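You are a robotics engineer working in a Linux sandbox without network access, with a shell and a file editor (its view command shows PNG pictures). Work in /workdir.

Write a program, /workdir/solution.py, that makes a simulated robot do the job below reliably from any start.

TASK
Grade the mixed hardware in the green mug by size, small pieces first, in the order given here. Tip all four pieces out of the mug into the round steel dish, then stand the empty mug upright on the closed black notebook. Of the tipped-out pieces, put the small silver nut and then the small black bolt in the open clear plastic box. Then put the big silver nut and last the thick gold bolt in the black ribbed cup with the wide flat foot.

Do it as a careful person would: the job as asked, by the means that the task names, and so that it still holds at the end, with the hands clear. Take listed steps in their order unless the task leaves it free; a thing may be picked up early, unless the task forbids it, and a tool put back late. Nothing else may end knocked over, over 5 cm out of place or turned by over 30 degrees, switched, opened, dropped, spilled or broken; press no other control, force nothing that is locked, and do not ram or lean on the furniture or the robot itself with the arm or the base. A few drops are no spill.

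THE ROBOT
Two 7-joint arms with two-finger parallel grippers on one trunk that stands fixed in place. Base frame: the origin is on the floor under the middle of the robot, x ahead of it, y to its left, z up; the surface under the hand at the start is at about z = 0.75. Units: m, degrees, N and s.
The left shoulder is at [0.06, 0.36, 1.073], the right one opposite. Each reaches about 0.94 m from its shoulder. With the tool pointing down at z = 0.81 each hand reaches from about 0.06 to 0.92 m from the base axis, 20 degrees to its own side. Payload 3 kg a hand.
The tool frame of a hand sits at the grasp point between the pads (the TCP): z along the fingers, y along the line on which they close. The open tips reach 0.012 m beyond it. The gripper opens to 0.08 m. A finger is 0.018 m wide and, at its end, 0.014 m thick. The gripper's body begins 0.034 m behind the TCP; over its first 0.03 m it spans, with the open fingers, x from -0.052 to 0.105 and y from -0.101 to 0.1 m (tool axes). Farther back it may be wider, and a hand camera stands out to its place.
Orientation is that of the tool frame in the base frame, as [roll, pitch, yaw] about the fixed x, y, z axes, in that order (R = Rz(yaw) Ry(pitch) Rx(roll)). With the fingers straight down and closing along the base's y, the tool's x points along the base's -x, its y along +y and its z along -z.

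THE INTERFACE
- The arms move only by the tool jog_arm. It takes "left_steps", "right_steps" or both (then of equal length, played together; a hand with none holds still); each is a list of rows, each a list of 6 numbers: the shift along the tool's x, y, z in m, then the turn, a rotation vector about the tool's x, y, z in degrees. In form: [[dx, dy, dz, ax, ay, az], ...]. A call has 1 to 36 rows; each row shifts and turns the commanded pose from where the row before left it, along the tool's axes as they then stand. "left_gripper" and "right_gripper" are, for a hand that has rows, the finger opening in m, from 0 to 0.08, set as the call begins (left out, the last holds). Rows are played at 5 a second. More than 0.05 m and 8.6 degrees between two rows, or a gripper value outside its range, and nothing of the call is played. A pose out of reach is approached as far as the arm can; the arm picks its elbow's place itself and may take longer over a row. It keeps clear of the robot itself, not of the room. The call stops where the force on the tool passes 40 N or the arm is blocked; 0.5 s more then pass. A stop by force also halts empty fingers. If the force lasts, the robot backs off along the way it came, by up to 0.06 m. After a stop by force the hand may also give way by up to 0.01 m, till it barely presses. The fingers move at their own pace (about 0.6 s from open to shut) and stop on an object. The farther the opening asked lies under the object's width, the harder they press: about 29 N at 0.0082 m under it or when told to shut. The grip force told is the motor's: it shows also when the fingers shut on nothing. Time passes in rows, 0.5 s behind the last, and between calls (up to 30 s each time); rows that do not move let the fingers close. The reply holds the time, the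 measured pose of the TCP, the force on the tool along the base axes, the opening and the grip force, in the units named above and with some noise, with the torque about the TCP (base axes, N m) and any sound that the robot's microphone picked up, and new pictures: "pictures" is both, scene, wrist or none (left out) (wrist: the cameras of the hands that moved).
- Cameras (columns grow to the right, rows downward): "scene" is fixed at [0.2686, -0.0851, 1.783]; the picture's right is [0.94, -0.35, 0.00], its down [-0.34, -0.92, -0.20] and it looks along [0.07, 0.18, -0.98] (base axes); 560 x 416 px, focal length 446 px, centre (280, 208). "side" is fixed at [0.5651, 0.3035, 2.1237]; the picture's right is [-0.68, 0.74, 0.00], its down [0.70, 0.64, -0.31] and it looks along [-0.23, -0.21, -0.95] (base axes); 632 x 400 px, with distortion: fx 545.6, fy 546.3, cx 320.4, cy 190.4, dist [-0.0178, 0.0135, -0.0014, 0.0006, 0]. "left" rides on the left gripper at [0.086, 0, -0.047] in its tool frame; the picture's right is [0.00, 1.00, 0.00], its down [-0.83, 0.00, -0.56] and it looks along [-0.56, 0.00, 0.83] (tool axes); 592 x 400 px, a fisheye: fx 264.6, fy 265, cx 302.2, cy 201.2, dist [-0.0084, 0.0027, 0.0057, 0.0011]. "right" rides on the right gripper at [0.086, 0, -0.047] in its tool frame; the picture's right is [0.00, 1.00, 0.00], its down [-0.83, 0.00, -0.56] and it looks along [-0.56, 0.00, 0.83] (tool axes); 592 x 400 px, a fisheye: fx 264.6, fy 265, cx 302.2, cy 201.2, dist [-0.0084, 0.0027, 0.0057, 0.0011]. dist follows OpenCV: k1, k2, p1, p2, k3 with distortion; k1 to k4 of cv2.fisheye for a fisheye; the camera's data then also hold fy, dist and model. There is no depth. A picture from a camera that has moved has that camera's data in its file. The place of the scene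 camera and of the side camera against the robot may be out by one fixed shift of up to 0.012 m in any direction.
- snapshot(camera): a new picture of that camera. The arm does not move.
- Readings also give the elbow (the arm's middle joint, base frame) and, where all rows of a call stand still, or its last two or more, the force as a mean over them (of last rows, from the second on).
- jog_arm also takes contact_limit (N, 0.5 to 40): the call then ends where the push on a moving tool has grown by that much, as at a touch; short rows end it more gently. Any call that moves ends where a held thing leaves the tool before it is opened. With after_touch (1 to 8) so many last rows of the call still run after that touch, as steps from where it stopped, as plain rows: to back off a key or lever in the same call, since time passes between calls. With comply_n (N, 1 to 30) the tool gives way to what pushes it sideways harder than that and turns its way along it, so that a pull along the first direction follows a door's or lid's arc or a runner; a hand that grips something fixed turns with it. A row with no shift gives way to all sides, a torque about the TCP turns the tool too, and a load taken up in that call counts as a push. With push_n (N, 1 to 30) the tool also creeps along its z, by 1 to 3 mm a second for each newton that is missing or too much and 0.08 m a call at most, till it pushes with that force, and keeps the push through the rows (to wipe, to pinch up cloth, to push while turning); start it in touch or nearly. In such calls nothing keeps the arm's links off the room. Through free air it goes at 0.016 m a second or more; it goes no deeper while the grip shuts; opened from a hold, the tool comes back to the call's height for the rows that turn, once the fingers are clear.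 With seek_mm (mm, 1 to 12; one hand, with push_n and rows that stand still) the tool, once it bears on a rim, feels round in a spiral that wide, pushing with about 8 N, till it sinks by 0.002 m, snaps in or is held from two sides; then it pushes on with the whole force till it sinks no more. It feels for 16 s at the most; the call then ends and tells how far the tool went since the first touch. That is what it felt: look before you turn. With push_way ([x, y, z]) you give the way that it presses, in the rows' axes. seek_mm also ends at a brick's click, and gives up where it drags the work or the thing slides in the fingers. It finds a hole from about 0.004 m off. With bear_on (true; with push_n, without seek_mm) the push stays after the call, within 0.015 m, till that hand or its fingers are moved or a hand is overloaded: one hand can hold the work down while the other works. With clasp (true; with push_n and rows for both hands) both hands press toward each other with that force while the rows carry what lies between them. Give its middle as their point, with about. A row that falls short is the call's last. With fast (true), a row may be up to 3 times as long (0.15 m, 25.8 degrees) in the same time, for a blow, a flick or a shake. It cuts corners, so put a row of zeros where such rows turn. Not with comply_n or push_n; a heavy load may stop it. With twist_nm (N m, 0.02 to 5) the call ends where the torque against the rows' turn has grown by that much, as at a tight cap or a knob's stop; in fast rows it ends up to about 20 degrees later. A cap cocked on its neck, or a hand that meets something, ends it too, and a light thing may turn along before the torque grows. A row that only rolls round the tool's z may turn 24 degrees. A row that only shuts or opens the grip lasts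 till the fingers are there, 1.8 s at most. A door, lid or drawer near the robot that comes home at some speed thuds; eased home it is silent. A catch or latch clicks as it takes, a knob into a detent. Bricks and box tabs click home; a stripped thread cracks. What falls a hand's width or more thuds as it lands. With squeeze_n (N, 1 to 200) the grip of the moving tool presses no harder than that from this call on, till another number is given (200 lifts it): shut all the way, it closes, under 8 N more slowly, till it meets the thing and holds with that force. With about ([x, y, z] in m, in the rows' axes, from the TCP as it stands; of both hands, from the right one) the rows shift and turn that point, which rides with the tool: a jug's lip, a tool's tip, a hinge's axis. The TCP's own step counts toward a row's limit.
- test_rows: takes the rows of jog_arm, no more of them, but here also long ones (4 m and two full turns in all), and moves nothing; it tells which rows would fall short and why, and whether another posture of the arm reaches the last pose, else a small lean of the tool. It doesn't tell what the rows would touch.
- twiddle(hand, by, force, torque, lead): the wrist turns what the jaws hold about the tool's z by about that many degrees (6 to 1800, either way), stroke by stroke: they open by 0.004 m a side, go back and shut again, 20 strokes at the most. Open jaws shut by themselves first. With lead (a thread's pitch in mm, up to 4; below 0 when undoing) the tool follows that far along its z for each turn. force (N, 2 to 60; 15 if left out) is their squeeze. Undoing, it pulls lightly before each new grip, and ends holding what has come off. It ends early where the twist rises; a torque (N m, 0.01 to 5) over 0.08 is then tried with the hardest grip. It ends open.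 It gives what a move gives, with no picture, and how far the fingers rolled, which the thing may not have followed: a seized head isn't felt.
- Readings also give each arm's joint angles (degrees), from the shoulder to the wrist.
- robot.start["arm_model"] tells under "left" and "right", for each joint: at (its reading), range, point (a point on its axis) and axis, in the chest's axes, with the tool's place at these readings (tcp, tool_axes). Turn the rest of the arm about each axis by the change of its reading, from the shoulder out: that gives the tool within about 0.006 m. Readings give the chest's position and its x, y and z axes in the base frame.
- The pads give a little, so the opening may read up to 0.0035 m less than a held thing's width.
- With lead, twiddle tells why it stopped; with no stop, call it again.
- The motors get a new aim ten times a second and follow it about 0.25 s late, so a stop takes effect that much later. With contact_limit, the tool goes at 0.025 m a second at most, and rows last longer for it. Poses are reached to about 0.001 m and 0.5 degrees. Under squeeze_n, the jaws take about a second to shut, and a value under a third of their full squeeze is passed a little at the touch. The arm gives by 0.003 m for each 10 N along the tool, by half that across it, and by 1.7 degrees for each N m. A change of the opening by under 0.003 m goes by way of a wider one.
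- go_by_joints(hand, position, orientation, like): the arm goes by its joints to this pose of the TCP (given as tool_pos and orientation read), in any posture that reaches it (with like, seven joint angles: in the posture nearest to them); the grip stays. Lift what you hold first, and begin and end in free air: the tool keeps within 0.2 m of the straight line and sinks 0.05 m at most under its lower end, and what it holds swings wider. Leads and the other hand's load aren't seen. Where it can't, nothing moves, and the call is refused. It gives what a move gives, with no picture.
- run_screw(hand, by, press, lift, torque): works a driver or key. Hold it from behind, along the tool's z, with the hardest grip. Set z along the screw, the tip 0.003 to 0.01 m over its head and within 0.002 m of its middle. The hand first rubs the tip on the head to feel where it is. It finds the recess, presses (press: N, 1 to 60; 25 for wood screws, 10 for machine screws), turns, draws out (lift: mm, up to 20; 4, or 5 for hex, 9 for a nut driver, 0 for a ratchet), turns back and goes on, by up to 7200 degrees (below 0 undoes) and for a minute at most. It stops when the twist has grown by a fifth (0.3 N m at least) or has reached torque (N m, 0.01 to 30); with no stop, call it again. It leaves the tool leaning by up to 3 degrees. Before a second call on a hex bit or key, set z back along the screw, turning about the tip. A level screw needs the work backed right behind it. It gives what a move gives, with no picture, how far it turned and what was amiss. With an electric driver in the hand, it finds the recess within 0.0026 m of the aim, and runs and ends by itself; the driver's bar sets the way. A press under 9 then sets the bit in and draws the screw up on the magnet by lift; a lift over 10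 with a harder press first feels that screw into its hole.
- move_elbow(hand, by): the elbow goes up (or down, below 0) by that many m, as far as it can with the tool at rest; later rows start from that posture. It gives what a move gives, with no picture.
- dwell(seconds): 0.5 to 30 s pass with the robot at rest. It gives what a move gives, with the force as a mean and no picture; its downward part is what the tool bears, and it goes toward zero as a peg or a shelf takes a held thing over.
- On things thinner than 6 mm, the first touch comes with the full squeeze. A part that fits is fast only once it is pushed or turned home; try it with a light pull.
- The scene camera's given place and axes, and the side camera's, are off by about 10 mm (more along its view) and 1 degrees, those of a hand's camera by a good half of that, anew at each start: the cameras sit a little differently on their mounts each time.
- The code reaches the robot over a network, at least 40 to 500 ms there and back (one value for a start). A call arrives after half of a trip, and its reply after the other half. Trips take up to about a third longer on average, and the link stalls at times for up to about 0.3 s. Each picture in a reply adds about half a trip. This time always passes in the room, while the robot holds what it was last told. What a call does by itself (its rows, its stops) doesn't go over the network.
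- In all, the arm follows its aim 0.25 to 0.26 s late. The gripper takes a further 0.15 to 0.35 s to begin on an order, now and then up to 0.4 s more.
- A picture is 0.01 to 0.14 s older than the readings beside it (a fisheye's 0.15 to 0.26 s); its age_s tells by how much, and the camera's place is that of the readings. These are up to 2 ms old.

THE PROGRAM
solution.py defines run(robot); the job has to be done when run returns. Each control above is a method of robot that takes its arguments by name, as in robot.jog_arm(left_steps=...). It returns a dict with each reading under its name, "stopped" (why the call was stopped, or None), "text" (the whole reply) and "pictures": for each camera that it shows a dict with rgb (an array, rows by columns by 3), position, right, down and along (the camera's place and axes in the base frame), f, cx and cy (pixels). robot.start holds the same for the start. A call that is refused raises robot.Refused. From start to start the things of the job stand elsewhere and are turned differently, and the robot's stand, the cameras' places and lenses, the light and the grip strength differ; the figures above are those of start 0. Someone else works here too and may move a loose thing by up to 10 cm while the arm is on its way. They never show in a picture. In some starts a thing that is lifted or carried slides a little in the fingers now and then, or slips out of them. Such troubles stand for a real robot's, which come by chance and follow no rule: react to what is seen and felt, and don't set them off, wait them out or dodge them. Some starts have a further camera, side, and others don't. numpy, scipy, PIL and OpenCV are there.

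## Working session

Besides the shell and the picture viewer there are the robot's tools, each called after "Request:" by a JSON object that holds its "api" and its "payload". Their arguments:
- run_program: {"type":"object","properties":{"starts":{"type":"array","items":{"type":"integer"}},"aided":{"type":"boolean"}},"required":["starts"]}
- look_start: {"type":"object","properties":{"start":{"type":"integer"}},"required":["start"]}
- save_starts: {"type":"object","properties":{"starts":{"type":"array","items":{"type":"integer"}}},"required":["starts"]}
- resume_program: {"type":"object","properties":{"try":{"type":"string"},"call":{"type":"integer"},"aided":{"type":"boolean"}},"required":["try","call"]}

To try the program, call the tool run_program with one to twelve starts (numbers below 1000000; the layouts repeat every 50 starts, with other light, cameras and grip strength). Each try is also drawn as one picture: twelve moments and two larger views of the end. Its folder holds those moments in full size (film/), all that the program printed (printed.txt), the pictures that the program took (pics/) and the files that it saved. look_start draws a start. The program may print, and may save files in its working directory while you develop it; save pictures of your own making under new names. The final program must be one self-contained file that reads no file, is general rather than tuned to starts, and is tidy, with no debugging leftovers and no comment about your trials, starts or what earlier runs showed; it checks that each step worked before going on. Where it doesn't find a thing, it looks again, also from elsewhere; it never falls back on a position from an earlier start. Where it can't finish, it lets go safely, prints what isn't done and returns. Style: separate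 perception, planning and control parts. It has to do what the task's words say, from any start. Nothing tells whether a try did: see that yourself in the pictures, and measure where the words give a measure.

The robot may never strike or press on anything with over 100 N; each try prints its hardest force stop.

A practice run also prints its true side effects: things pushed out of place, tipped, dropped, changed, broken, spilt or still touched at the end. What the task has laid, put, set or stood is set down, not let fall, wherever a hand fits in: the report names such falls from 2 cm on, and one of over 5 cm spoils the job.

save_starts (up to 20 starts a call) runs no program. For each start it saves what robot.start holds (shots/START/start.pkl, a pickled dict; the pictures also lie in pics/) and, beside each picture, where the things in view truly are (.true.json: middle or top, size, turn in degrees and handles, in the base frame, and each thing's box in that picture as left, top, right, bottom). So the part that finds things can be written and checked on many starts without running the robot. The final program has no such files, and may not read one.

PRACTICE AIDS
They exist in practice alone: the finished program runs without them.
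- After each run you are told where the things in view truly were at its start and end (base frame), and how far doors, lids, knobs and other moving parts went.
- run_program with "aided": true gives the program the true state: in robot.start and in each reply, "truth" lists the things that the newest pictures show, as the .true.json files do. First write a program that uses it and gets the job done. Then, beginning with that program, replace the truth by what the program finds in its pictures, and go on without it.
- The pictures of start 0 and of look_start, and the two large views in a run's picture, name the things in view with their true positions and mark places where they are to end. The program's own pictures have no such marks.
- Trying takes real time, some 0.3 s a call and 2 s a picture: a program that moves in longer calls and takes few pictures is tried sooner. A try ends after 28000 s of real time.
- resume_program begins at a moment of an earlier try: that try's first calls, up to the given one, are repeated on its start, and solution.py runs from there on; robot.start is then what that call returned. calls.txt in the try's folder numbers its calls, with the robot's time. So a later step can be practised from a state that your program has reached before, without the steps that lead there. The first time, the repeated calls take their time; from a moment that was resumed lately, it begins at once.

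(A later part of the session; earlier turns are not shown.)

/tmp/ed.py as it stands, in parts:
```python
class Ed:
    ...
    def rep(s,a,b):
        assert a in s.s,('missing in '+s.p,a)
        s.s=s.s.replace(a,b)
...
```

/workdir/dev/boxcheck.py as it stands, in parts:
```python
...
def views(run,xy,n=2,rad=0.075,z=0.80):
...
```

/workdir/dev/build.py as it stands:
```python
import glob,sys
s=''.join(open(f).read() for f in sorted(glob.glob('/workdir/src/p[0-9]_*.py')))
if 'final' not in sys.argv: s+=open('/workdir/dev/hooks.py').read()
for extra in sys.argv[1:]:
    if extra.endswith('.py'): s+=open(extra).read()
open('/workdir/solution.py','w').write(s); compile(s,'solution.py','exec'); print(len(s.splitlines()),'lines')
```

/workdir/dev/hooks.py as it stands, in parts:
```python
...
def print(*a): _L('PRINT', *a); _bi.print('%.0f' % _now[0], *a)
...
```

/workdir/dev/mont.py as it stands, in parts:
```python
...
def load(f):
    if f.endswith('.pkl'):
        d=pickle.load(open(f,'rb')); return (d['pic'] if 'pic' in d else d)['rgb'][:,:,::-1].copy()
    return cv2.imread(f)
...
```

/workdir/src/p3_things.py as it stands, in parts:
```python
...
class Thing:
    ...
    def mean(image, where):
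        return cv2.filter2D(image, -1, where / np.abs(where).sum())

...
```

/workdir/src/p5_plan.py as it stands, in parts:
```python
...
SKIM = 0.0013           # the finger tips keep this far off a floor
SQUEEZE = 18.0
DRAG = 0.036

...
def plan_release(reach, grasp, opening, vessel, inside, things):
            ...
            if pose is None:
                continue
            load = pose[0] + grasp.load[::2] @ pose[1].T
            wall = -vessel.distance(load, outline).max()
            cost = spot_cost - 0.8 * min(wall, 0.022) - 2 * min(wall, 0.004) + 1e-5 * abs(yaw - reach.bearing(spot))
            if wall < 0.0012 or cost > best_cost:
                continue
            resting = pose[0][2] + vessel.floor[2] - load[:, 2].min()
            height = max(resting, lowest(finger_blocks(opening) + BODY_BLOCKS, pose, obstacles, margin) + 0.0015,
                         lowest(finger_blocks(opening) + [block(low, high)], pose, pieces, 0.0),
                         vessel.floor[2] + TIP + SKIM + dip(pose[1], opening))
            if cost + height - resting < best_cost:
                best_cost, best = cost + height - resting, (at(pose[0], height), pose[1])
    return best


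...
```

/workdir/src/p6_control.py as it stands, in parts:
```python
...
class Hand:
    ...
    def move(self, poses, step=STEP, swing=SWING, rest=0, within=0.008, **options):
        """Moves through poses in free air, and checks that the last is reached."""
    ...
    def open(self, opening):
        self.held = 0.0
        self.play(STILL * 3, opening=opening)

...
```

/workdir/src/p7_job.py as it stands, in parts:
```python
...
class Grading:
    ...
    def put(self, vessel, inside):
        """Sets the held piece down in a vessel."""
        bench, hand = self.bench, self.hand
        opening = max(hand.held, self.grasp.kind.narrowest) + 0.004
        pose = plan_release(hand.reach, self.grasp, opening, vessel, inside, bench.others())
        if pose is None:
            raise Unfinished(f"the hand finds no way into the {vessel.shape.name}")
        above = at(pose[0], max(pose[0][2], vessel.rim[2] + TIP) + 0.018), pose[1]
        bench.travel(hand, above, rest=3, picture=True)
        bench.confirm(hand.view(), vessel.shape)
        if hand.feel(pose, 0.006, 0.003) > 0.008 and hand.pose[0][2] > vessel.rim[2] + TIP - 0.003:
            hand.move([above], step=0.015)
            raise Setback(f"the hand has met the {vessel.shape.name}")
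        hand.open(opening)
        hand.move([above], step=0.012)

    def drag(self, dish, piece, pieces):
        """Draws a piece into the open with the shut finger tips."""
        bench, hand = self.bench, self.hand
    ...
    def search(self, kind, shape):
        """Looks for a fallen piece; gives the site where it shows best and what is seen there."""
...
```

```bash
cd /workdir; python3 - <<'E'
import re,numpy as np,glob
z=[float(re.search(r'tipz +([\d.]+)',l).group(1)) for l in open('/tmp/o.txt') if 'tips 22.5 lean  0' in l]
print(len(z),np.mean(z),np.std(z),sorted(z)[:8],sorted(z)[-4:])
print([l.strip() for l in open('/tmp/o.txt') if 'stopped' in l or any(float(x)>1.8 for x in re.findall(r' f *([-\d.]+)',l))])
T=[]
for f in glob.glob('runs/0[23][0-9]_start*/log.txt'):
    c=[float(l.split()[-1]) for l in open(f) if ' calib ' in l]
    if len(c)==2: T.append(np.mean(c))
print(len(T),np.mean(T),np.std(T),np.round(sorted(T)[:5],1),np.round(sorted(T)[-5:],1))
E
cat runs/039_start42/printed.txt; cat runs/039_start44/printed.txt;  cat runs/039_start45/printed.txt
```

```text
90 25.746666666666666 0.6588204948576238 [24.4, 24.4, 24.4, 24.7, 24.8, 24.8, 24.8, 24.9] [26.7, 27.1, 27.5, 28.0]
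['021_start36   tips  4.3 lean  0 off 0.3 | tipz 31.0 w 0.0 f-1.0 | w 0.0 f 0.3 | f-0.1 stopped in', '020_start36   tips  5.6 lean  2 off 2.9 | tipz 24.1 w 7.8 f 0.4 | w 7.8 f-0.7 | f-0.1 stopped in', '034_start332  tips 12.6 lean 20 off 2.4 | tipz 17.4 w 6.5 f 2.2 | w11.5 f 0.5 | f 0.0', '026_start207  tips 14.1 lean  0 off 1.9 | tipz 15.9 w 6.7 f 1.9 | w11.9 f 0.3 | f 0.2 stopped in', '028_start228  tips 18.3 lean  0 off 2.7 | tipz 21.7 w 6.8 f 0.1 | w12.8 f 0.1 | f-0.5 stopped in', '020_start36   tips 19.8 lean 42 off 7.9 | tipz 34.3 w 6.5 f-0.5 | w11.6 f-0.5 | f-0.3 stopped in', '020_start36   tips 20.8 lean 42 off 8.4 | tipz 34.3 w 6.6 f 0.0 | w 6.6 f 0.8 | f-0.7 stopped in', '020_start36   tips 21.6 lean 42 off 9.8 | tipz 38.4 w 6.5 f 0.5 | w 6.5 f-0.8 | f-0.1 stopped in', '020_start36   tips 21.7 lean 42 off 10.2 | tipz 34.3 w 6.6 f 0.0 | w 6.6 f 0.8 | f-0.7 stopped in', '020_start36   tips 22.5 lean 42 off 10.9 | tipz 38.4 w 6.5 f 0.5 | w 6.5 f-0.8 | f-0.1 stopped in', '033_start282  tips 22.6 lean 22 off 7.6 | tipz 25.9 w 6.7 f 2.8 | w11.9 f 3.6 | f-0.6', '020_start36   tips 23.3 lean 42 off 11.9 | tipz 34.3 w 6.5 f-0.5 | w11.6 f-0.5 | f-0.3 stopped in']
110 750.3095446545105 0.22234708648435866 [749.8 749.8 749.9 749.9 750. ] [750.8 750.8 750.8 750.9 750.9]
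the small silver nut is not in the clear box: the fingers have missed the thick gold bolt; trying again
the small silver nut is not in the clear box: the fingers have missed the big silver nut; trying again
the small silver nut is not in the clear box: the fingers have missed the small black bolt; trying again
the small silver nut is not in the clear box: the fingers have missed the thick gold bolt; trying again
the small silver nut is not in the clear box: the fingers have missed the small black bolt; trying again
the small silver nut is not in the clear box: the small silver nut is nowhere to be seen; trying again
the small silver nut is not in the clear box: the fingers have missed the small black bolt; trying again
the small silver nut is not in the clear box: it has slipped from the fingers; trying again
```

```bash
cd /workdir; python3 - <<'E'
import sys; sys.path.insert(0,'dev')
from ed import Ed
with Ed('src/p5_plan.py') as e:
    e.rep("pose, obstacles, margin) + 0.0015,\n","pose, obstacles, margin) + CLEAR,\n")
    e.rep("SQUEEZE = 18.0\n","CLEAR = 0.003           # and the hand this far over a rim, lest the opening fingers wedge in it\nSQUEEZE = 18.0\n")
with Ed('src/p7_job.py') as e:
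    e.rep("""        opening = max(hand.held, self.grasp.kind.narrowest) + 0.004
""","""        width = max(hand.held, self.grasp.kind.narrowest)
        opening = width + 0.004
""")
    e.rep("""        hand.open(opening)
        hand.move([above], step=0.012)

    def drag""","""        hand.open(opening)
        hand.move([above], step=0.012)
        hand.open(width)        # so that the fingers cannot carry off a narrow vessel by its mouth

    def drag""")
E
python3 dev/build.py; cat dev/chk.py
```

```text
1838 lines
# verdict of aided runs from the last truth seen: chk.py 028
import pickle,glob,sys,numpy as np
for f in sorted(glob.glob(f'/workdir/runs/{sys.argv[1]}_start*/saved.pkl')):
    T={}
    for s in pickle.load(open(f,'rb')):
        if s[0]=='pic':
            for t in s[2].get('truth') or []: T[t['name']]=t
    c=lambda n:np.array(T[n]['centre']); ok=[]
    for n,v in (('six-millimetre nut','spares box'),('short five-millimetre bolt','spares box'),('ten-millimetre nut','ribbed end cap'),('short eight-millimetre bolt','ribbed end cap')):
        d=np.linalg.norm((c(n)-c(v))[:2]); ok.append(d<(0.07 if 'box' in v else 0.022) and c(n)[2]<0.774)
    L=open(f.replace('saved.pkl','log.txt')).read()
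    print(f.split('/')[3],'OK' if all(ok) else ok,'drags',L.count('DRAG'),'shifts',L.count('release steel'),'retries',L.count('trying again'),'unwinds',L.count('go_'),'STOPPED' if 'Stopped:' in L or 'Traceback' in L else '')
```

Request:
{"api": "run_program", "payload": {"starts": [49,99,92,94,95,90,93,96,97,98,91,144], "aided": true}}

```text
start 49: the program ran to its end; ended at 412 s after 102 calls; force stops 0; side effects: none; picture: runs/043_start49/film.png
truly, at the start (base frame, m): mug middle [0.35, -0.248, 0.797], turned -90.0 degrees; steel parts dish middle [0.366, 0.164, 0.771], turned 153.0 degrees; notebook middle [0.59, -0.146, 0.756], turned -99.0 degrees; spares box middle [0.304, 0.393, 0.78], turned -68.0 degrees; short five-millimetre bolt middle [0.331, -0.239, 0.76], turned -85.0 degrees; ten-millimetre nut middle [0.346, -0.212, 0.761], turned -90.0 degrees; ribbed end cap middle [0.629, 0.02, 0.762], turned 121.0 degrees; short eight-millimetre bolt middle [0.371, -0.234, 0.762], turned -90.0 degrees; big silver bolt middle [0.55, -0.35, 0.771], turned -78.0 degrees; big silver nut middle [0.55, -0.35, 0.765], turned -78.0 degrees; vented controller lid middle [0.559, 0.278, 0.784], turned -61.0 degrees; yellow bolt middle [0.515, -0.29, 0.768], turned -78.0 degrees; yellow nut middle [0.515, -0.29, 0.764], turned -78.0 degrees; green circuit board middle [0.63, -0.45, 0.76], turned -82.0 degrees; black controller box middle [0.566, 0.281, 0.766], turned -69.0 degrees; soldering iron middle [0.644, -0.565, 0.793], turned -90.0 degrees
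truly, at the end (base frame, m): mug middle [0.581, -0.16, 0.81], turned -135.0 degrees; steel parts dish middle [0.366, 0.164, 0.771], turned 153.0 degrees; notebook middle [0.59, -0.146, 0.756], turned -99.0 degrees; spares box middle [0.304, 0.393, 0.78], turned -68.0 degrees; short five-millimetre bolt middle [0.336, 0.377, 0.767], turned 29.0 degrees; ten-millimetre nut middle [0.633, 0.02, 0.758], turned 164.0 degrees; ribbed end cap middle [0.629, 0.02, 0.762], turned 121.0 degrees; short eight-millimetre bolt middle [0.628, 0.027, 0.766], turned -77.0 degrees; soldering iron middle [0.644, -0.565, 0.793], turned -90.0 degrees; big silver bolt middle [0.55, -0.35, 0.771], turned -78.0 degrees; big silver nut middle [0.55, -0.35, 0.765], turned -78.0 degrees; yellow bolt middle [0.515, -0.29, 0.768], turned -78.0 degrees; yellow nut middle [0.515, -0.29, 0.764], turned -78.0 degrees; green circuit board middle [0.63, -0.45, 0.76], turned -82.0 degrees; soldering iron cord middle [0.581, -0.651, 0.757]; vented controller lid middle [0.559, 0.278, 0.784], turned -61.0 degrees
truly, parts that move: controller power button slides from 0 (shut) to 2 (open) mm: -0 at the start, -0 to -0 on the way, -0 at the end

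start 99: the program ran to its end; ended at 556 s after 150 calls; force stops 0; side effects: none; picture: runs/043_start99/film.png
truly, at the start (base frame, m): mug middle [0.35, -0.248, 0.797], turned -90.0 degrees; steel parts dish middle [0.366, 0.164, 0.771], turned 153.0 degrees; notebook middle [0.59, -0.146, 0.756], turned -99.0 degrees; spares box middle [0.304, 0.393, 0.78], turned -68.0 degrees; short five-millimetre bolt middle [0.331, -0.239, 0.76], turned -85.0 degrees; ten-millimetre nut middle [0.346, -0.212, 0.761], turned -90.0 degrees; ribbed end cap middle [0.629, 0.02, 0.762], turned 121.0 degrees; big silver bolt middle [0.55, -0.35, 0.771], turned -78.0 degrees; soldering iron middle [0.644, -0.565, 0.793], turned -90.0 degrees; big silver nut middle [0.55, -0.35, 0.765], turned -78.0 degrees; green circuit board middle [0.63, -0.45, 0.76], turned -82.0 degrees; yellow bolt middle [0.515, -0.29, 0.768], turned -78.0 degrees; yellow nut middle [0.515, -0.29, 0.764], turned -78.0 degrees; vented controller lid middle [0.559, 0.278, 0.784], turned -61.0 degrees; soldering iron rest middle [0.65, -0.565, 0.778], turned -90.0 degrees; black controller box middle [0.566, 0.281, 0.766], turned -69.0 degrees
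truly, at the end (base frame, m): mug middle [0.578, -0.158, 0.81], turned -137.0 degrees; steel parts dish middle [0.367, 0.164, 0.771], turned 153.0 degrees; notebook middle [0.59, -0.146, 0.756], turned -99.0 degrees; spares box middle [0.304, 0.393, 0.78], turned -68.0 degrees; short five-millimetre bolt middle [0.288, 0.398, 0.757], turned 43.0 degrees; ten-millimetre nut middle [0.626, 0.017, 0.762], turned 104.0 degrees; ribbed end cap middle [0.626, 0.017, 0.762], turned 119.0 degrees; short eight-millimetre bolt middle [0.639, 0.018, 0.759], turned -76.0 degrees; soldering iron middle [0.644, -0.565, 0.793], turned -90.0 degrees; big silver bolt middle [0.55, -0.35, 0.771], turned -78.0 degrees; big silver nut middle [0.55, -0.35, 0.765], turned -78.0 degrees; yellow bolt middle [0.515, -0.29, 0.768], turned -78.0 degrees; yellow nut middle [0.515, -0.29, 0.764], turned -78.0 degrees; green circuit board middle [0.63, -0.45, 0.76], turned -82.0 degrees; vented controller lid middle [0.559, 0.278, 0.784], turned -61.0 degrees; soldering iron cord middle [0.581, -0.651, 0.757]
truly, parts that move: controller power button slides from 0 (shut) to 2 (open) mm: -0 at the start, -0 to -0 on the way, -0 at the end; touch pad slides from 0 (shut) to 1 (open) mm: -0 at the start, -0 to -0 on the way, -0 at the end
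69 the mug does not stand empty on the notebook: it has slipped from the fingers; trying again
242 the small silver nut is not in the clear box: the fingers have missed the small silver nut; trying again

start 92: the program ran to its end; ended at 438 s after 117 calls; force stops 0; side effects: none; picture: runs/043_start92/film.png
truly, at the start (base frame, m): mug middle [0.4, -0.198, 0.797], turned -90.0 degrees; steel parts dish middle [0.394, 0.039, 0.771], turned -102.0 degrees; notebook middle [0.613, 0.026, 0.756], turned -18.0 degrees; six-millimetre nut middle [0.398, -0.198, 0.759], turned -90.0 degrees; spares box middle [0.352, 0.386, 0.78], turned -40.0 degrees; short five-millimetre bolt middle [0.381, -0.189, 0.76], turned -85.0 degrees; ten-millimetre nut middle [0.396, -0.162, 0.761], turned -90.0 degrees; ribbed end cap middle [0.786, 0.267, 0.762], turned -143.0 degrees; short eight-millimetre bolt middle [0.421, -0.184, 0.762], turned -90.0 degrees; vented controller lid middle [0.609, 0.328, 0.784], turned -61.0 degrees; black controller box middle [0.616, 0.331, 0.766], turned -69.0 degrees; yellow bolt middle [0.565, -0.24, 0.768], turned -78.0 degrees; yellow nut middle [0.565, -0.24, 0.764], turned -78.0 degrees; big silver bolt middle [0.6, -0.3, 0.771], turned -78.0 degrees; big silver nut middle [0.6, -0.3, 0.765], turned -78.0 degrees; green circuit board middle [0.68, -0.4, 0.76], turned -82.0 degrees
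truly, at the end (base frame, m): mug middle [0.605, 0.014, 0.81], turned -123.0 degrees; steel parts dish middle [0.394, 0.039, 0.771], turned -102.0 degrees; notebook middle [0.613, 0.026, 0.756], turned -18.0 degrees; spares box middle [0.352, 0.386, 0.78], turned -40.0 degrees; short five-millimetre bolt middle [0.359, 0.403, 0.757], turned 8.0 degrees; ten-millimetre nut middle [0.786, 0.266, 0.762], turned 7.0 degrees; ribbed end cap middle [0.786, 0.267, 0.762], turned -143.0 degrees; short eight-millimetre bolt middle [0.787, 0.274, 0.759], turned 6.0 degrees; soldering iron middle [0.694, -0.515, 0.793], turned -90.0 degrees; vented controller lid middle [0.609, 0.328, 0.784], turned -61.0 degrees; soldering iron cord middle [0.631, -0.601, 0.757]; black controller box middle [0.616, 0.331, 0.766], turned -69.0 degrees; big silver bolt middle [0.6, -0.3, 0.771], turned -78.0 degrees; big silver nut middle [0.6, -0.3, 0.765], turned -78.0 degrees
truly, parts that move: controller power button slides from 0 (shut) to 2 (open) mm: -0 at the start, -0 to -0 on the way, -0 at the end

start 94: the program ran to its end; ended at 487 s after 132 calls; force stops 0; side effects: none; picture: runs/043_start94/film.png
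truly, at the start (base frame, m): mug middle [0.35, -0.198, 0.797], turned -90.0 degrees; steel parts dish middle [0.314, 0.046, 0.771], turned -56.0 degrees; notebook middle [0.602, -0.046, 0.756], turned -153.0 degrees; spares box middle [0.309, 0.488, 0.78], turned -165.0 degrees; short five-millimetre bolt middle [0.331, -0.189, 0.76], turned -85.0 degrees; ten-millimetre nut middle [0.346, -0.162, 0.761], turned -90.0 degrees; ribbed end cap middle [0.61, 0.201, 0.762], turned -148.0 degrees; short eight-millimetre bolt middle [0.371, -0.184, 0.762], turned -90.0 degrees; big silver bolt middle [0.55, -0.3, 0.771], turned -78.0 degrees; big silver nut middle [0.55, -0.3, 0.765], turned -78.0 degrees; vented controller lid middle [0.559, 0.328, 0.784], turned -61.0 degrees; yellow bolt middle [0.515, -0.24, 0.768], turned -78.0 degrees; yellow nut middle [0.515, -0.24, 0.764], turned -78.0 degrees; green circuit board middle [0.63, -0.4, 0.76], turned -82.0 degrees; soldering iron middle [0.644, -0.515, 0.793], turned -90.0 degrees; black controller box middle [0.566, 0.331, 0.766], turned -69.0 degrees
truly, at the end (base frame, m): mug middle [0.592, -0.058, 0.81], turned -128.0 degrees; steel parts dish middle [0.314, 0.046, 0.771], turned -56.0 degrees; notebook middle [0.602, -0.046, 0.756], turned -153.0 degrees; spares box middle [0.309, 0.488, 0.78], turned -165.0 degrees; ten-millimetre nut middle [0.612, 0.203, 0.758], turned 44.0 degrees; ribbed end cap middle [0.61, 0.201, 0.762], turned -148.0 degrees; short eight-millimetre bolt middle [0.603, 0.201, 0.766], turned -14.0 degrees; soldering iron middle [0.644, -0.515, 0.793], turned -90.0 degrees; vented controller lid middle [0.559, 0.328, 0.784], turned -61.0 degrees; soldering iron cord middle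 [0.581, -0.601, 0.757]; black controller box middle [0.566, 0.331, 0.766], turned -69.0 degrees; big silver bolt middle [0.55, -0.3, 0.771], turned -78.0 degrees; big silver nut middle [0.55, -0.3, 0.765], turned -78.0 degrees; green circuit board middle [0.63, -0.4, 0.76], turned -82.0 degrees; soldering iron rest middle [0.65, -0.515, 0.778], turned -90.0 degrees; long six-millimetre bolt middle [0.646, 0.512, 0.754], turned 110.0 degrees
truly, parts that move: touch pad slides from 0 (shut) to 1 (open) mm: -0 at the start, -0 to -0 on the way, -0 at the end; controller power button slides from 0 (shut) to 2 (open) mm: -0 at the start, -0 to -0 on the way, -0 at the end
331 the big silver nut is not in the black cup: the steel dish has moved; trying again

start 95: the program ran to its end; ended at 560 s after 154 calls; force stops 0; side effects: none; picture: runs/043_start95/film.png
truly, at the start (base frame, m): mug middle [0.35, -0.198, 0.797], turned -90.0 degrees; steel parts dish middle [0.381, 0.139, 0.771], turned -55.0 degrees; notebook middle [0.636, -0.119, 0.756], turned 1.0 degrees; spares box middle [0.312, 0.409, 0.78], turned 54.0 degrees; short five-millimetre bolt middle [0.331, -0.189, 0.76], turned -85.0 degrees; ten-millimetre nut middle [0.346, -0.162, 0.761], turned -90.0 degrees; ribbed end cap middle [0.701, 0.117, 0.762], turned 141.0 degrees; short eight-millimetre bolt middle [0.371, -0.184, 0.762], turned -90.0 degrees; vented controller lid middle [0.559, 0.328, 0.784], turned -61.0 degrees; black controller box middle [0.566, 0.331, 0.766], turned -69.0 degrees; small black pot middle [0.839, 0.123, 0.767], turned -90.0 degrees; long six-millimetre bolt middle [0.868, 0.241, 0.754], turned 143.0 degrees; big silver bolt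 middle [0.55, -0.3, 0.771], turned -78.0 degrees; big silver nut middle [0.55, -0.3, 0.765], turned -78.0 degrees; six-millimetre washer middle [0.877, 0.172, 0.751], turned -65.0 degrees; yellow bolt middle [0.515, -0.24, 0.768], turned -78.0 degrees
truly, at the end (base frame, m): mug middle [0.625, -0.133, 0.81], turned -135.0 degrees; steel parts dish middle [0.381, 0.139, 0.771], turned -55.0 degrees; notebook middle [0.636, -0.119, 0.756], turned 0.0 degrees; spares box middle [0.312, 0.409, 0.78], turned 54.0 degrees; ten-millimetre nut middle [0.701, 0.116, 0.762], turned -21.0 degrees; ribbed end cap middle [0.701, 0.117, 0.762], turned 141.0 degrees; short eight-millimetre bolt middle [0.711, 0.127, 0.76], turned 133.0 degrees; soldering iron middle [0.644, -0.515, 0.793], turned -90.0 degrees; vented controller lid middle [0.559, 0.328, 0.784], turned -61.0 degrees; soldering iron cord middle [0.581, -0.601, 0.757]; black controller box middle [0.566, 0.331, 0.766], turned -69.0 degrees; big silver bolt middle [0.55, -0.3, 0.771], turned -78.0 degrees; big silver nut middle [0.55, -0.3, 0.765], turned -78.0 degrees; green circuit board middle [0.63, -0.4, 0.76], turned -82.0 degrees; soldering iron rest middle [0.65, -0.515, 0.778], turned -90.0 degrees; long six-millimetre bolt middle [0.645, 0.513, 0.754], turned 110.0 degrees
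truly, parts that move: touch pad slides from 0 (shut) to 1 (open) mm: -0 at the start, -0 to -0 on the way, -0 at the end; controller power button slides from 0 (shut) to 2 (open) mm: -0 at the start, -0 to -0 on the way, -0 at the end
349 the big silver nut is not in the black cup: the fingers have missed the big silver nut; trying again

start 90: the program ran to its end; ended at 410 s after 113 calls; force stops 0; side effects: none; picture: runs/043_start90/film.png
truly, at the start (base frame, m): mug middle [0.35, -0.248, 0.797], turned -90.0 degrees; steel parts dish middle [0.339, -0.018, 0.771], turned 102.0 degrees; notebook middle [0.598, -0.058, 0.756], turned -27.0 degrees; spares box middle [0.303, 0.271, 0.78], turned 54.0 degrees; short five-millimetre bolt middle [0.331, -0.239, 0.76], turned -85.0 degrees; ten-millimetre nut middle [0.346, -0.212, 0.761], turned -90.0 degrees; ribbed end cap middle [0.664, 0.154, 0.762], turned -80.0 degrees; short eight-millimetre bolt middle [0.371, -0.234, 0.762], turned -90.0 degrees; vented controller lid middle [0.559, 0.278, 0.784], turned -61.0 degrees; soldering iron middle [0.644, -0.565, 0.793], turned -90.0 degrees; big silver bolt middle [0.55, -0.35, 0.771], turned -78.0 degrees; big silver nut middle [0.55, -0.35, 0.765], turned -78.0 degrees; green circuit board middle [0.63, -0.45, 0.76], turned -82.0 degrees; black controller box middle [0.566, 0.281, 0.766], turned -69.0 degrees; yellow bolt middle [0.515, -0.29, 0.768], turned -78.0 degrees; yellow nut middle [0.515, -0.29, 0.764], turned -78.0 degrees
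truly, at the end (base frame, m): mug middle [0.589, -0.068, 0.81], turned -128.0 degrees; steel parts dish middle [0.339, -0.018, 0.771], turned 102.0 degrees; notebook middle [0.598, -0.058, 0.756], turned -27.0 degrees; spares box middle [0.303, 0.271, 0.78], turned 54.0 degrees; short five-millimetre bolt middle [0.305, 0.249, 0.757], turned -6.0 degrees; ten-millimetre nut middle [0.661, 0.155, 0.762], turned 161.0 degrees; ribbed end cap middle [0.664, 0.155, 0.762], turned -81.0 degrees; short eight-millimetre bolt middle [0.667, 0.162, 0.759], turned 162.0 degrees; soldering iron middle [0.644, -0.565, 0.793], turned -90.0 degrees; big silver bolt middle [0.55, -0.35, 0.771], turned -78.0 degrees; big silver nut middle [0.55, -0.35, 0.765], turned -78.0 degrees; yellow bolt middle [0.515, -0.29, 0.768], turned -78.0 degrees; yellow nut middle [0.515, -0.29, 0.764], turned -78.0 degrees; green circuit board middle [0.63, -0.45, 0.76], turned -82.0 degrees; soldering iron cord middle [0.581, -0.651, 0.757]; vented controller lid middle [0.559, 0.278, 0.784], turned -61.0 degrees
truly, parts that move: controller power button slides from 0 (shut) to 2 (open) mm: -0 at the start, -0 to -0 on the way, -0 at the end
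279 the big silver nut is not in the black cup: the fingers have missed the big silver nut; trying again

start 93: the program ran to its end; ended at 502 s after 135 calls; force stops 0; side effects: none; picture: runs/043_start93/film.png
truly, at the start (base frame, m): mug middle [0.35, -0.248, 0.797], turned -90.0 degrees; steel parts dish middle [0.319, -0.044, 0.771], turned -85.0 degrees; notebook middle [0.56, -0.16, 0.756], turned -90.0 degrees; spares box middle [0.341, 0.266, 0.78], turned -46.0 degrees; short five-millimetre bolt middle [0.331, -0.239, 0.76], turned -85.0 degrees; ten-millimetre nut middle [0.346, -0.212, 0.761], turned -90.0 degrees; ribbed end cap middle [0.708, 0.079, 0.762], turned 151.0 degrees; short eight-millimetre bolt middle [0.371, -0.234, 0.762], turned -90.0 degrees; big silver bolt middle [0.55, -0.35, 0.771], turned -78.0 degrees; big silver nut middle [0.55, -0.35, 0.765], turned -78.0 degrees; yellow bolt middle [0.515, -0.29, 0.768], turned -78.0 degrees; yellow nut middle [0.515, -0.29, 0.764], turned -78.0 degrees; green circuit board middle [0.63, -0.45, 0.76], turned -82.0 degrees; soldering iron middle [0.644, -0.565, 0.793], turned -90.0 degrees; vented controller lid middle [0.559, 0.278, 0.784], turned -61.0 degrees; soldering iron rest middle [0.65, -0.565, 0.778], turned -90.0 degrees
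truly, at the end (base frame, m): mug middle [0.548, -0.172, 0.81], turned -136.0 degrees; steel parts dish middle [0.319, -0.045, 0.771], turned -86.0 degrees; notebook middle [0.56, -0.16, 0.756], turned -90.0 degrees; six-millimetre nut middle [0.358, 0.245, 0.759], turned -5.0 degrees; spares box middle [0.341, 0.266, 0.78], turned -46.0 degrees; short five-millimetre bolt middle [0.343, 0.278, 0.757], turned 65.0 degrees; ten-millimetre nut middle [0.708, 0.077, 0.758], turned -24.0 degrees; ribbed end cap middle [0.708, 0.079, 0.762], turned 151.0 degrees; short eight-millimetre bolt middle [0.715, 0.078, 0.767], turned 160.0 degrees; soldering iron middle [0.644, -0.565, 0.793], turned -90.0 degrees; big silver bolt middle [0.55, -0.35, 0.771], turned -78.0 degrees; big silver nut middle [0.55, -0.35, 0.765], turned -78.0 degrees; yellow bolt middle [0.515, -0.29, 0.768], turned -78.0 degrees; yellow nut middle [0.515, -0.29, 0.764], turned -78.0 degrees; green circuit board middle [0.63, -0.45, 0.76], turned -82.0 degrees; soldering iron cord middle [0.581, -0.651, 0.757]
truly, parts that move: controller power button slides from 0 (shut) to 2 (open) mm: -0 at the start, -0 to -0 on the way, -0 at the end

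start 96: the program ran to its end; ended at 414 s after 102 calls; force stops 0; side effects: none; picture: runs/043_start96/film.png
truly, at the start (base frame, m): mug middle [0.5, -0.198, 0.797], turned -90.0 degrees; steel parts dish middle [0.51, -0.033, 0.771], turned -81.0 degrees; notebook middle [0.781, -0.1, 0.756], turned 179.0 degrees; spares box middle [0.451, 0.367, 0.78], turned 112.0 degrees; short five-millimetre bolt middle [0.481, -0.189, 0.76], turned -85.0 degrees; ten-millimetre nut middle [0.496, -0.162, 0.761], turned -90.0 degrees; ribbed end cap middle [0.777, 0.201, 0.762], turned -36.0 degrees; short eight-millimetre bolt middle [0.521, -0.184, 0.762], turned -90.0 degrees; yellow bolt middle [0.665, -0.24, 0.768], turned -78.0 degrees; yellow nut middle [0.665, -0.24, 0.764], turned -78.0 degrees; big silver bolt middle [0.7, -0.3, 0.771], turned -78.0 degrees; big silver nut middle [0.7, -0.3, 0.765], turned -78.0 degrees; vented controller lid middle [0.709, 0.328, 0.784], turned -61.0 degrees
truly, at the end (base frame, m): mug middle [0.769, -0.109, 0.81], turned -136.0 degrees; steel parts dish middle [0.51, -0.033, 0.771], turned -81.0 degrees; notebook middle [0.781, -0.1, 0.756], turned 178.0 degrees; spares box middle [0.451, 0.367, 0.78], turned 112.0 degrees; short five-millimetre bolt middle [0.418, 0.378, 0.757], turned 118.0 degrees; ten-millimetre nut middle [0.777, 0.203, 0.758], turned -12.0 degrees; ribbed end cap middle [0.777, 0.201, 0.762], turned -36.0 degrees; short eight-millimetre bolt middle [0.777, 0.201, 0.766], turned 167.0 degrees
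truly, parts that move: controller power button slides from 0 (shut) to 2 (open) mm: -0 at the start, -0 to -0 on the way, -0 at the end; touch pad slides from 0 (shut) to 1 (open) mm: -0 at the start, -0 to -0 on the way, -0 at the end

start 97: the program ran to its end; ended at 456 s after 122 calls; force stops 0; side effects: none; picture: runs/043_start97/film.png
truly, at the start (base frame, m): mug middle [0.35, -0.248, 0.797], turned -90.0 degrees; steel parts dish middle [0.324, 0.071, 0.771], turned 119.0 degrees; notebook middle [0.589, -0.142, 0.756], turned 80.0 degrees; spares box middle [0.427, 0.46, 0.78], turned 62.0 degrees; short five-millimetre bolt middle [0.331, -0.239, 0.76], turned -85.0 degrees; ten-millimetre nut middle [0.346, -0.212, 0.761], turned -90.0 degrees; ribbed end cap middle [0.749, 0.024, 0.762], turned -141.0 degrees; short eight-millimetre bolt middle [0.371, -0.234, 0.762], turned -90.0 degrees; yellow bolt middle [0.515, -0.29, 0.768], turned -78.0 degrees; yellow nut middle [0.515, -0.29, 0.764], turned -78.0 degrees; big silver bolt middle [0.55, -0.35, 0.771], turned -78.0 degrees; big silver nut middle [0.55, -0.35, 0.765], turned -78.0 degrees; vented controller lid middle [0.559, 0.278, 0.784], turned -61.0 degrees; black controller box middle [0.566, 0.281, 0.766], turned -69.0 degrees; green circuit board middle [0.63, -0.45, 0.76], turned -82.0 degrees; soldering iron middle [0.644, -0.565, 0.793], turned -90.0 degrees
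truly, at the end (base frame, m): mug middle [0.579, -0.153, 0.81], turned -135.0 degrees; steel parts dish middle [0.324, 0.069, 0.771], turned 118.0 degrees; notebook middle [0.589, -0.142, 0.756], turned 80.0 degrees; spares box middle [0.427, 0.46, 0.78], turned 62.0 degrees; ten-millimetre nut middle [0.749, 0.022, 0.758], turned -62.0 degrees; ribbed end cap middle [0.749, 0.024, 0.762], turned -141.0 degrees; short eight-millimetre bolt middle [0.75, 0.021, 0.766], turned -161.0 degrees; soldering iron middle [0.644, -0.565, 0.793], turned -90.0 degrees; big silver bolt middle [0.55, -0.35, 0.771], turned -78.0 degrees; big silver nut middle [0.55, -0.35, 0.765], turned -78.0 degrees; yellow bolt middle [0.515, -0.29, 0.768], turned -78.0 degrees; yellow nut middle [0.515, -0.29, 0.764], turned -78.0 degrees; green circuit board middle [0.63, -0.45, 0.76], turned -82.0 degrees; soldering iron cord middle [0.581, -0.651, 0.757]; vented controller lid middle [0.559, 0.278, 0.784], turned -61.0 degrees; long six-millimetre bolt middle [0.646, 0.462, 0.754], turned 110.0 degrees
truly, parts that move: touch pad slides from 0 (shut) to 1 (open) mm: -0 at the start, -0 to -0 on the way, -0 at the end; controller power button slides from 0 (shut) to 2 (open) mm: -0 at the start, -0 to -0 on the way, -0 at the end

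start 98: the program ran to its end; ended at 467 s after 126 calls; force stops 0; side effects: none; picture: runs/043_start98/film.png
truly, at the start (base frame, m): mug middle [0.4, -0.298, 0.797], turned -90.0 degrees; steel parts dish middle [0.34, -0.098, 0.771], turned -105.0 degrees; notebook middle [0.64, -0.164, 0.756], turned 78.0 degrees; six-millimetre nut middle [0.398, -0.298, 0.759], turned -90.0 degrees; spares box middle [0.356, 0.284, 0.78], turned -16.0 degrees; short five-millimetre bolt middle [0.381, -0.289, 0.76], turned -85.0 degrees; ten-millimetre nut middle [0.396, -0.262, 0.761], turned -90.0 degrees; ribbed end cap middle [0.748, 0.137, 0.762], turned -29.0 degrees; short eight-millimetre bolt middle [0.421, -0.284, 0.762], turned -90.0 degrees; yellow bolt middle [0.565, -0.34, 0.768], turned -78.0 degrees; yellow nut middle [0.565, -0.34, 0.764], turned -78.0 degrees; big silver bolt middle [0.6, -0.4, 0.771], turned -78.0 degrees; big silver nut middle [0.6, -0.4, 0.765], turned -78.0 degrees; vented controller lid middle [0.609, 0.228, 0.784], turned -61.0 degrees; black controller box middle [0.616, 0.231, 0.766], turned -69.0 degrees; green circuit board middle [0.68, -0.5, 0.76], turned -82.0 degrees
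truly, at the end (base frame, m): mug middle [0.632, -0.176, 0.81], turned -135.0 degrees; steel parts dish middle [0.34, -0.098, 0.771], turned -104.0 degrees; notebook middle [0.64, -0.164, 0.756], turned 78.0 degrees; six-millimetre nut middle [0.379, 0.279, 0.756], turned -118.0 degrees; spares box middle [0.356, 0.284, 0.78], turned -16.0 degrees; short five-millimetre bolt middle [0.336, 0.286, 0.757], turned 124.0 degrees; ten-millimetre nut middle [0.749, 0.138, 0.758], turned -172.0 degrees; ribbed end cap middle [0.748, 0.137, 0.762], turned -29.0 degrees; short eight-millimetre bolt middle [0.741, 0.139, 0.766], turned -17.0 degrees; big silver bolt middle [0.6, -0.4, 0.771], turned -78.0 degrees; big silver nut middle [0.6, -0.4, 0.765], turned -78.0 degrees; yellow bolt middle [0.565, -0.34, 0.768], turned -78.0 degrees; yellow nut middle [0.565, -0.34, 0.764], turned -78.0 degrees; soldering iron middle [0.694, -0.615, 0.793], turned -90.0 degrees; green circuit board middle [0.68, -0.5, 0.76], turned -82.0 degrees
truly, parts that move: controller power button slides from 0 (shut) to 2 (open) mm: -0 at the start, -0 to -0 on the way, -0 at the end; touch pad slides from 0 (shut) to 1 (open) mm: -0 at the start, -0 to -0 on the way, -0 at the end

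start 91: the program ran to its end; ended at 394 s after 105 calls; force stops 0; side effects: none; picture: runs/043_start91/film.png
truly, at the start (base frame, m): mug middle [0.55, -0.248, 0.797], turned -90.0 degrees; steel parts dish middle [0.548, 0.048, 0.771], turned 6.0 degrees; notebook middle [0.749, -0.14, 0.756], turned -178.0 degrees; spares box middle [0.491, 0.283, 0.78], turned 23.0 degrees; short five-millimetre bolt middle [0.531, -0.239, 0.76], turned -85.0 degrees; ten-millimetre nut middle [0.546, -0.212, 0.761], turned -90.0 degrees; ribbed end cap middle [0.861, 0.045, 0.762], turned -118.0 degrees; short eight-millimetre bolt middle [0.571, -0.234, 0.762], turned -90.0 degrees; yellow bolt middle [0.715, -0.29, 0.768], turned -78.0 degrees
truly, at the end (base frame, m): mug middle [0.743, -0.149, 0.81], turned -130.0 degrees; steel parts dish middle [0.548, 0.048, 0.771], turned 6.0 degrees; notebook middle [0.749, -0.14, 0.756], turned -178.0 degrees; spares box middle [0.491, 0.283, 0.78], turned 23.0 degrees; short five-millimetre bolt middle [0.515, 0.293, 0.757], turned 21.0 degrees; ten-millimetre nut middle [0.882, 0.037, 0.762], turned -105.0 degrees; ribbed end cap middle [0.864, 0.044, 0.762], turned -118.0 degrees; short eight-millimetre bolt middle [0.861, 0.044, 0.767], turned 158.0 degrees
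truly, parts that move: controller power button slides from 0 (shut) to 2 (open) mm: -0 at the start, -0 to -0 on the way, -0 at the end

start 144: the program ran to its end; ended at 394 s after 106 calls; force stops 0; side effects: none; picture: runs/043_start144/film.png
truly, at the start (base frame, m): mug middle [0.35, -0.198, 0.797], turned -90.0 degrees; steel parts dish middle [0.314, 0.046, 0.771], turned -56.0 degrees; notebook middle [0.602, -0.046, 0.756], turned -153.0 degrees; spares box middle [0.309, 0.488, 0.78], turned -165.0 degrees; short five-millimetre bolt middle [0.331, -0.189, 0.76], turned -85.0 degrees; ten-millimetre nut middle [0.346, -0.162, 0.761], turned -90.0 degrees; ribbed end cap middle [0.61, 0.201, 0.762], turned -148.0 degrees; short eight-millimetre bolt middle [0.371, -0.184, 0.762], turned -90.0 degrees; big silver bolt middle [0.55, -0.3, 0.771], turned -78.0 degrees; big silver nut middle [0.55, -0.3, 0.765], turned -78.0 degrees; green circuit board middle [0.63, -0.4, 0.76], turned -82.0 degrees; soldering iron middle [0.644, -0.515, 0.793], turned -90.0 degrees; yellow bolt middle [0.515, -0.24, 0.768], turned -78.0 degrees; yellow nut middle [0.515, -0.24, 0.764], turned -78.0 degrees; vented controller lid middle [0.559, 0.328, 0.784], turned -61.0 degrees; soldering iron rest middle [0.65, -0.515, 0.778], turned -90.0 degrees
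truly, at the end (base frame, m): mug middle [0.594, -0.06, 0.81], turned -126.0 degrees; steel parts dish middle [0.314, 0.046, 0.771], turned -56.0 degrees; notebook middle [0.602, -0.046, 0.756], turned -153.0 degrees; spares box middle [0.309, 0.488, 0.78], turned -165.0 degrees; ten-millimetre nut middle [0.628, 0.192, 0.758], turned 72.0 degrees; ribbed end cap middle [0.613, 0.199, 0.762], turned -149.0 degrees; short eight-millimetre bolt middle [0.614, 0.201, 0.763], turned 152.0 degrees; soldering iron middle [0.644, -0.515, 0.793], turned -90.0 degrees; vented controller lid middle [0.559, 0.328, 0.784], turned -61.0 degrees; soldering iron cord middle [0.581, -0.601, 0.757]; black controller box middle [0.566, 0.331, 0.766], turned -69.0 degrees; big silver bolt middle [0.55, -0.3, 0.771], turned -78.0 degrees; big silver nut middle [0.55, -0.3, 0.765], turned -78.0 degrees; green circuit board middle [0.63, -0.4, 0.76], turned -82.0 degrees; soldering iron rest middle [0.65, -0.515, 0.778], turned -90.0 degrees; long six-millimetre bolt middle [0.646, 0.512, 0.754], turned 110.0 degrees
truly, parts that move: touch pad slides from 0 (shut) to 1 (open) mm: -0 at the start, -0 to -0 on the way, -0 at the end; controller power button slides from 0 (shut) to 2 (open) mm: -0 at the start, -0 to -0 on the way, -0 at the end
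```

```bash
cd /workdir; python3 dev/chk.py 043; python3 - <<'E'
import pickle,glob,numpy as np
for f in sorted(glob.glob('/workdir/runs/043_start*/saved.pkl')):
    T={}
    for s in pickle.load(open(f,'rb')):
        if s[0]=='pic':
            for t in s[2].get('truth') or []: T[t['name']]=t
    print(f.split('/')[3], [(T[n]['centre'][2],T[n].get('tilt')) for n in ('six-millimetre nut','short five-millimetre bolt','ten-millimetre nut','short eight-millimetre bolt')])
E
grep -n "release" runs/043_start49/log.txt; grep -n -A12 "release clear" runs/043_start49/log.txt | tail -14 | cut -c1-170
```

```text
043_start144 OK drags 0 shifts 0 retries 0 unwinds 1 
043_start49 OK drags 0 shifts 0 retries 0 unwinds 0 
043_start90 OK drags 0 shifts 0 retries 1 unwinds 0 
043_start91 OK drags 0 shifts 0 retries 0 unwinds 0 
043_start92 OK drags 0 shifts 1 retries 0 unwinds 0 
043_start93 OK drags 0 shifts 2 retries 0 unwinds 1 
043_start94 OK drags 1 shifts 1 retries 1 unwinds 0 
043_start95 OK drags 1 shifts 2 retries 1 unwinds 0 
043_start96 OK drags 0 shifts 0 retries 0 unwinds 0 
043_start97 OK drags 2 shifts 0 retries 0 unwinds 0 
043_start98 OK drags 1 shifts 1 retries 0 unwinds 0 
043_start99 OK drags 1 shifts 1 retries 2 unwinds 1 
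043_start144 [(0.756, 0), (0.757, 60), (0.758, 0), (0.763, 135)]
043_start49 [(0.759, 90), (0.767, 110), (0.758, 180), (0.766, 51)]
043_start90 [(0.756, 180), (0.757, 60), (0.762, 90), (0.759, 5)]
043_start91 [(0.756, 180), (0.757, 60), (0.762, 90), (0.767, 33)]
043_start92 [(0.756, 180), (0.757, 60), (0.762, 90), (0.759, 5)]
043_start93 [(0.759, 90), (0.757, 60), (0.758, 0), (0.767, 54)]
043_start94 [(0.756, 0), (0.757, 60), (0.758, 180), (0.766, 14)]
043_start95 [(0.756, 180), (0.757, 177), (0.762, 90), (0.76, 80)]
043_start96 [(0.759, 90), (0.757, 120), (0.758, 0), (0.766, 75)]
043_start97 [(0.759, 90), (0.757, 120), (0.758, 0), (0.766, 75)]
043_start98 [(0.756, 0), (0.757, 60), (0.758, 0), (0.766, 21)]
043_start99 [(0.756, 180), (0.757, 3), (0.762, 90), (0.759, 60)]
70: 36 170.1 release clear box at [-1.8 25.  39.3] tips 27.3 lean 22 2.4s
98: 55 241.2 release clear box at [ 16.8 -22.7  40.1] tips 28.1 lean 18 2.3s
126: 74 312.1 release black cup at [ 2.8 -3.9 36. ] tips 24.0 lean 0 6.6s
152: 93 380.1 release black cup at [ 1.2 -0.4 25.7] tips 13.7 lean 0 1.5s
--
98: 55 241.2 release clear box at [ 16.8 -22.7  40.1] tips 28.1 lean 18 2.3s
99- 56 248.4   . l jog 10  [321.4 369.3 843.1] w7.9 f [-0.8 -0.6 -0.7] q [ 10  -9 -13 169  -4  39  18] PIC 
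100- 57 252.0   . l jog 12 {'contact_limit': 3.0} [322.4 369.5 793. ] w7.9 f [ 0.4 -0.4 -0.4] q [ 11   4 -12 168   3  27  13]  
101- 58 253.9   . l jog 3 {'left_gripper': 0.0119} [322.4 369.5 793.1] w11.5 f [-0.3 -0.4  1. ] q [ 11   4 -12 168   3  27  13]  
102- 59 255.8   . l jog 5  [322.7 371.  840.3] w11.5 f [ 0.9 -0.2 -0.6] q [ 10  -9 -13 169  -3  38  17]  
103- 60 257.2   . l jog 3 {'left_gripper': 0.0079} [322.8 370.9 840.1] w7.7 f [-0.4 -0.6 -0.2] q [ 10  -9 -13 169  -4  38  17]  
104- 61 259.9   . l jog 9 {'left_gripper': 0.08} [311.7 407.1 852.7] w80.1 f [-0.6  0.  -0.5] q [  6 -11 -21 168   0  44  29] PIC 
105- 62 264.2   . l jog 16 {'left_gripper': 0.08} [310.5 375.3 852.3] w80.1 f [-0.8 -0.2 -0.7] q [ 17 -11 -20 168 -13  46 -28] PIC 
106- 63 268.5   . l jog 16 {'left_gripper': 0.08} [264.9 368.4 872.1] w80.1 f [-0.5 -0.4 -0.5] q [  32  -15  -32  167  -15   63 -106] PIC 
107- 63 268.5 find clear box 3 r0.03 z750 0.60 at [304.8 392.4] err [ 0.8 -0.6]
108- 63 268.5 piece clear box | small black bolt 1.06 tilt 44 at [ 32.3 -15.5  13. ] err [ 1.1 -0.1 -0.7]
109- 63 268.5 piece clear box | small silver nut 0.29 tilt 92 at [-7.3 26.1  5.2] err [ 1.5  0.5 -0.5]
110- 64 274.8   . l jog 16 {'left_gripper': 0.08} [339.8 162.  820.7] w80.1 f [ 0.  -0.7 -0.4] q [  46    2  -15  166  -35   10 -110] PIC 
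```

```bash
cd /workdir; python3 dev/build.py final; cp solution.py /tmp/final_044.py; md5sum solution.py; awk 'length>120' solution.py | wc -l; ls runs | sed 's/.*start//' | sort -n | uniq | tail -5 | tr '\n' ' '
```

```text
1771 lines
b8d21fd55e1c8c2e29aeadb26b491581  solution.py
0
379 384 386 389 426 
```

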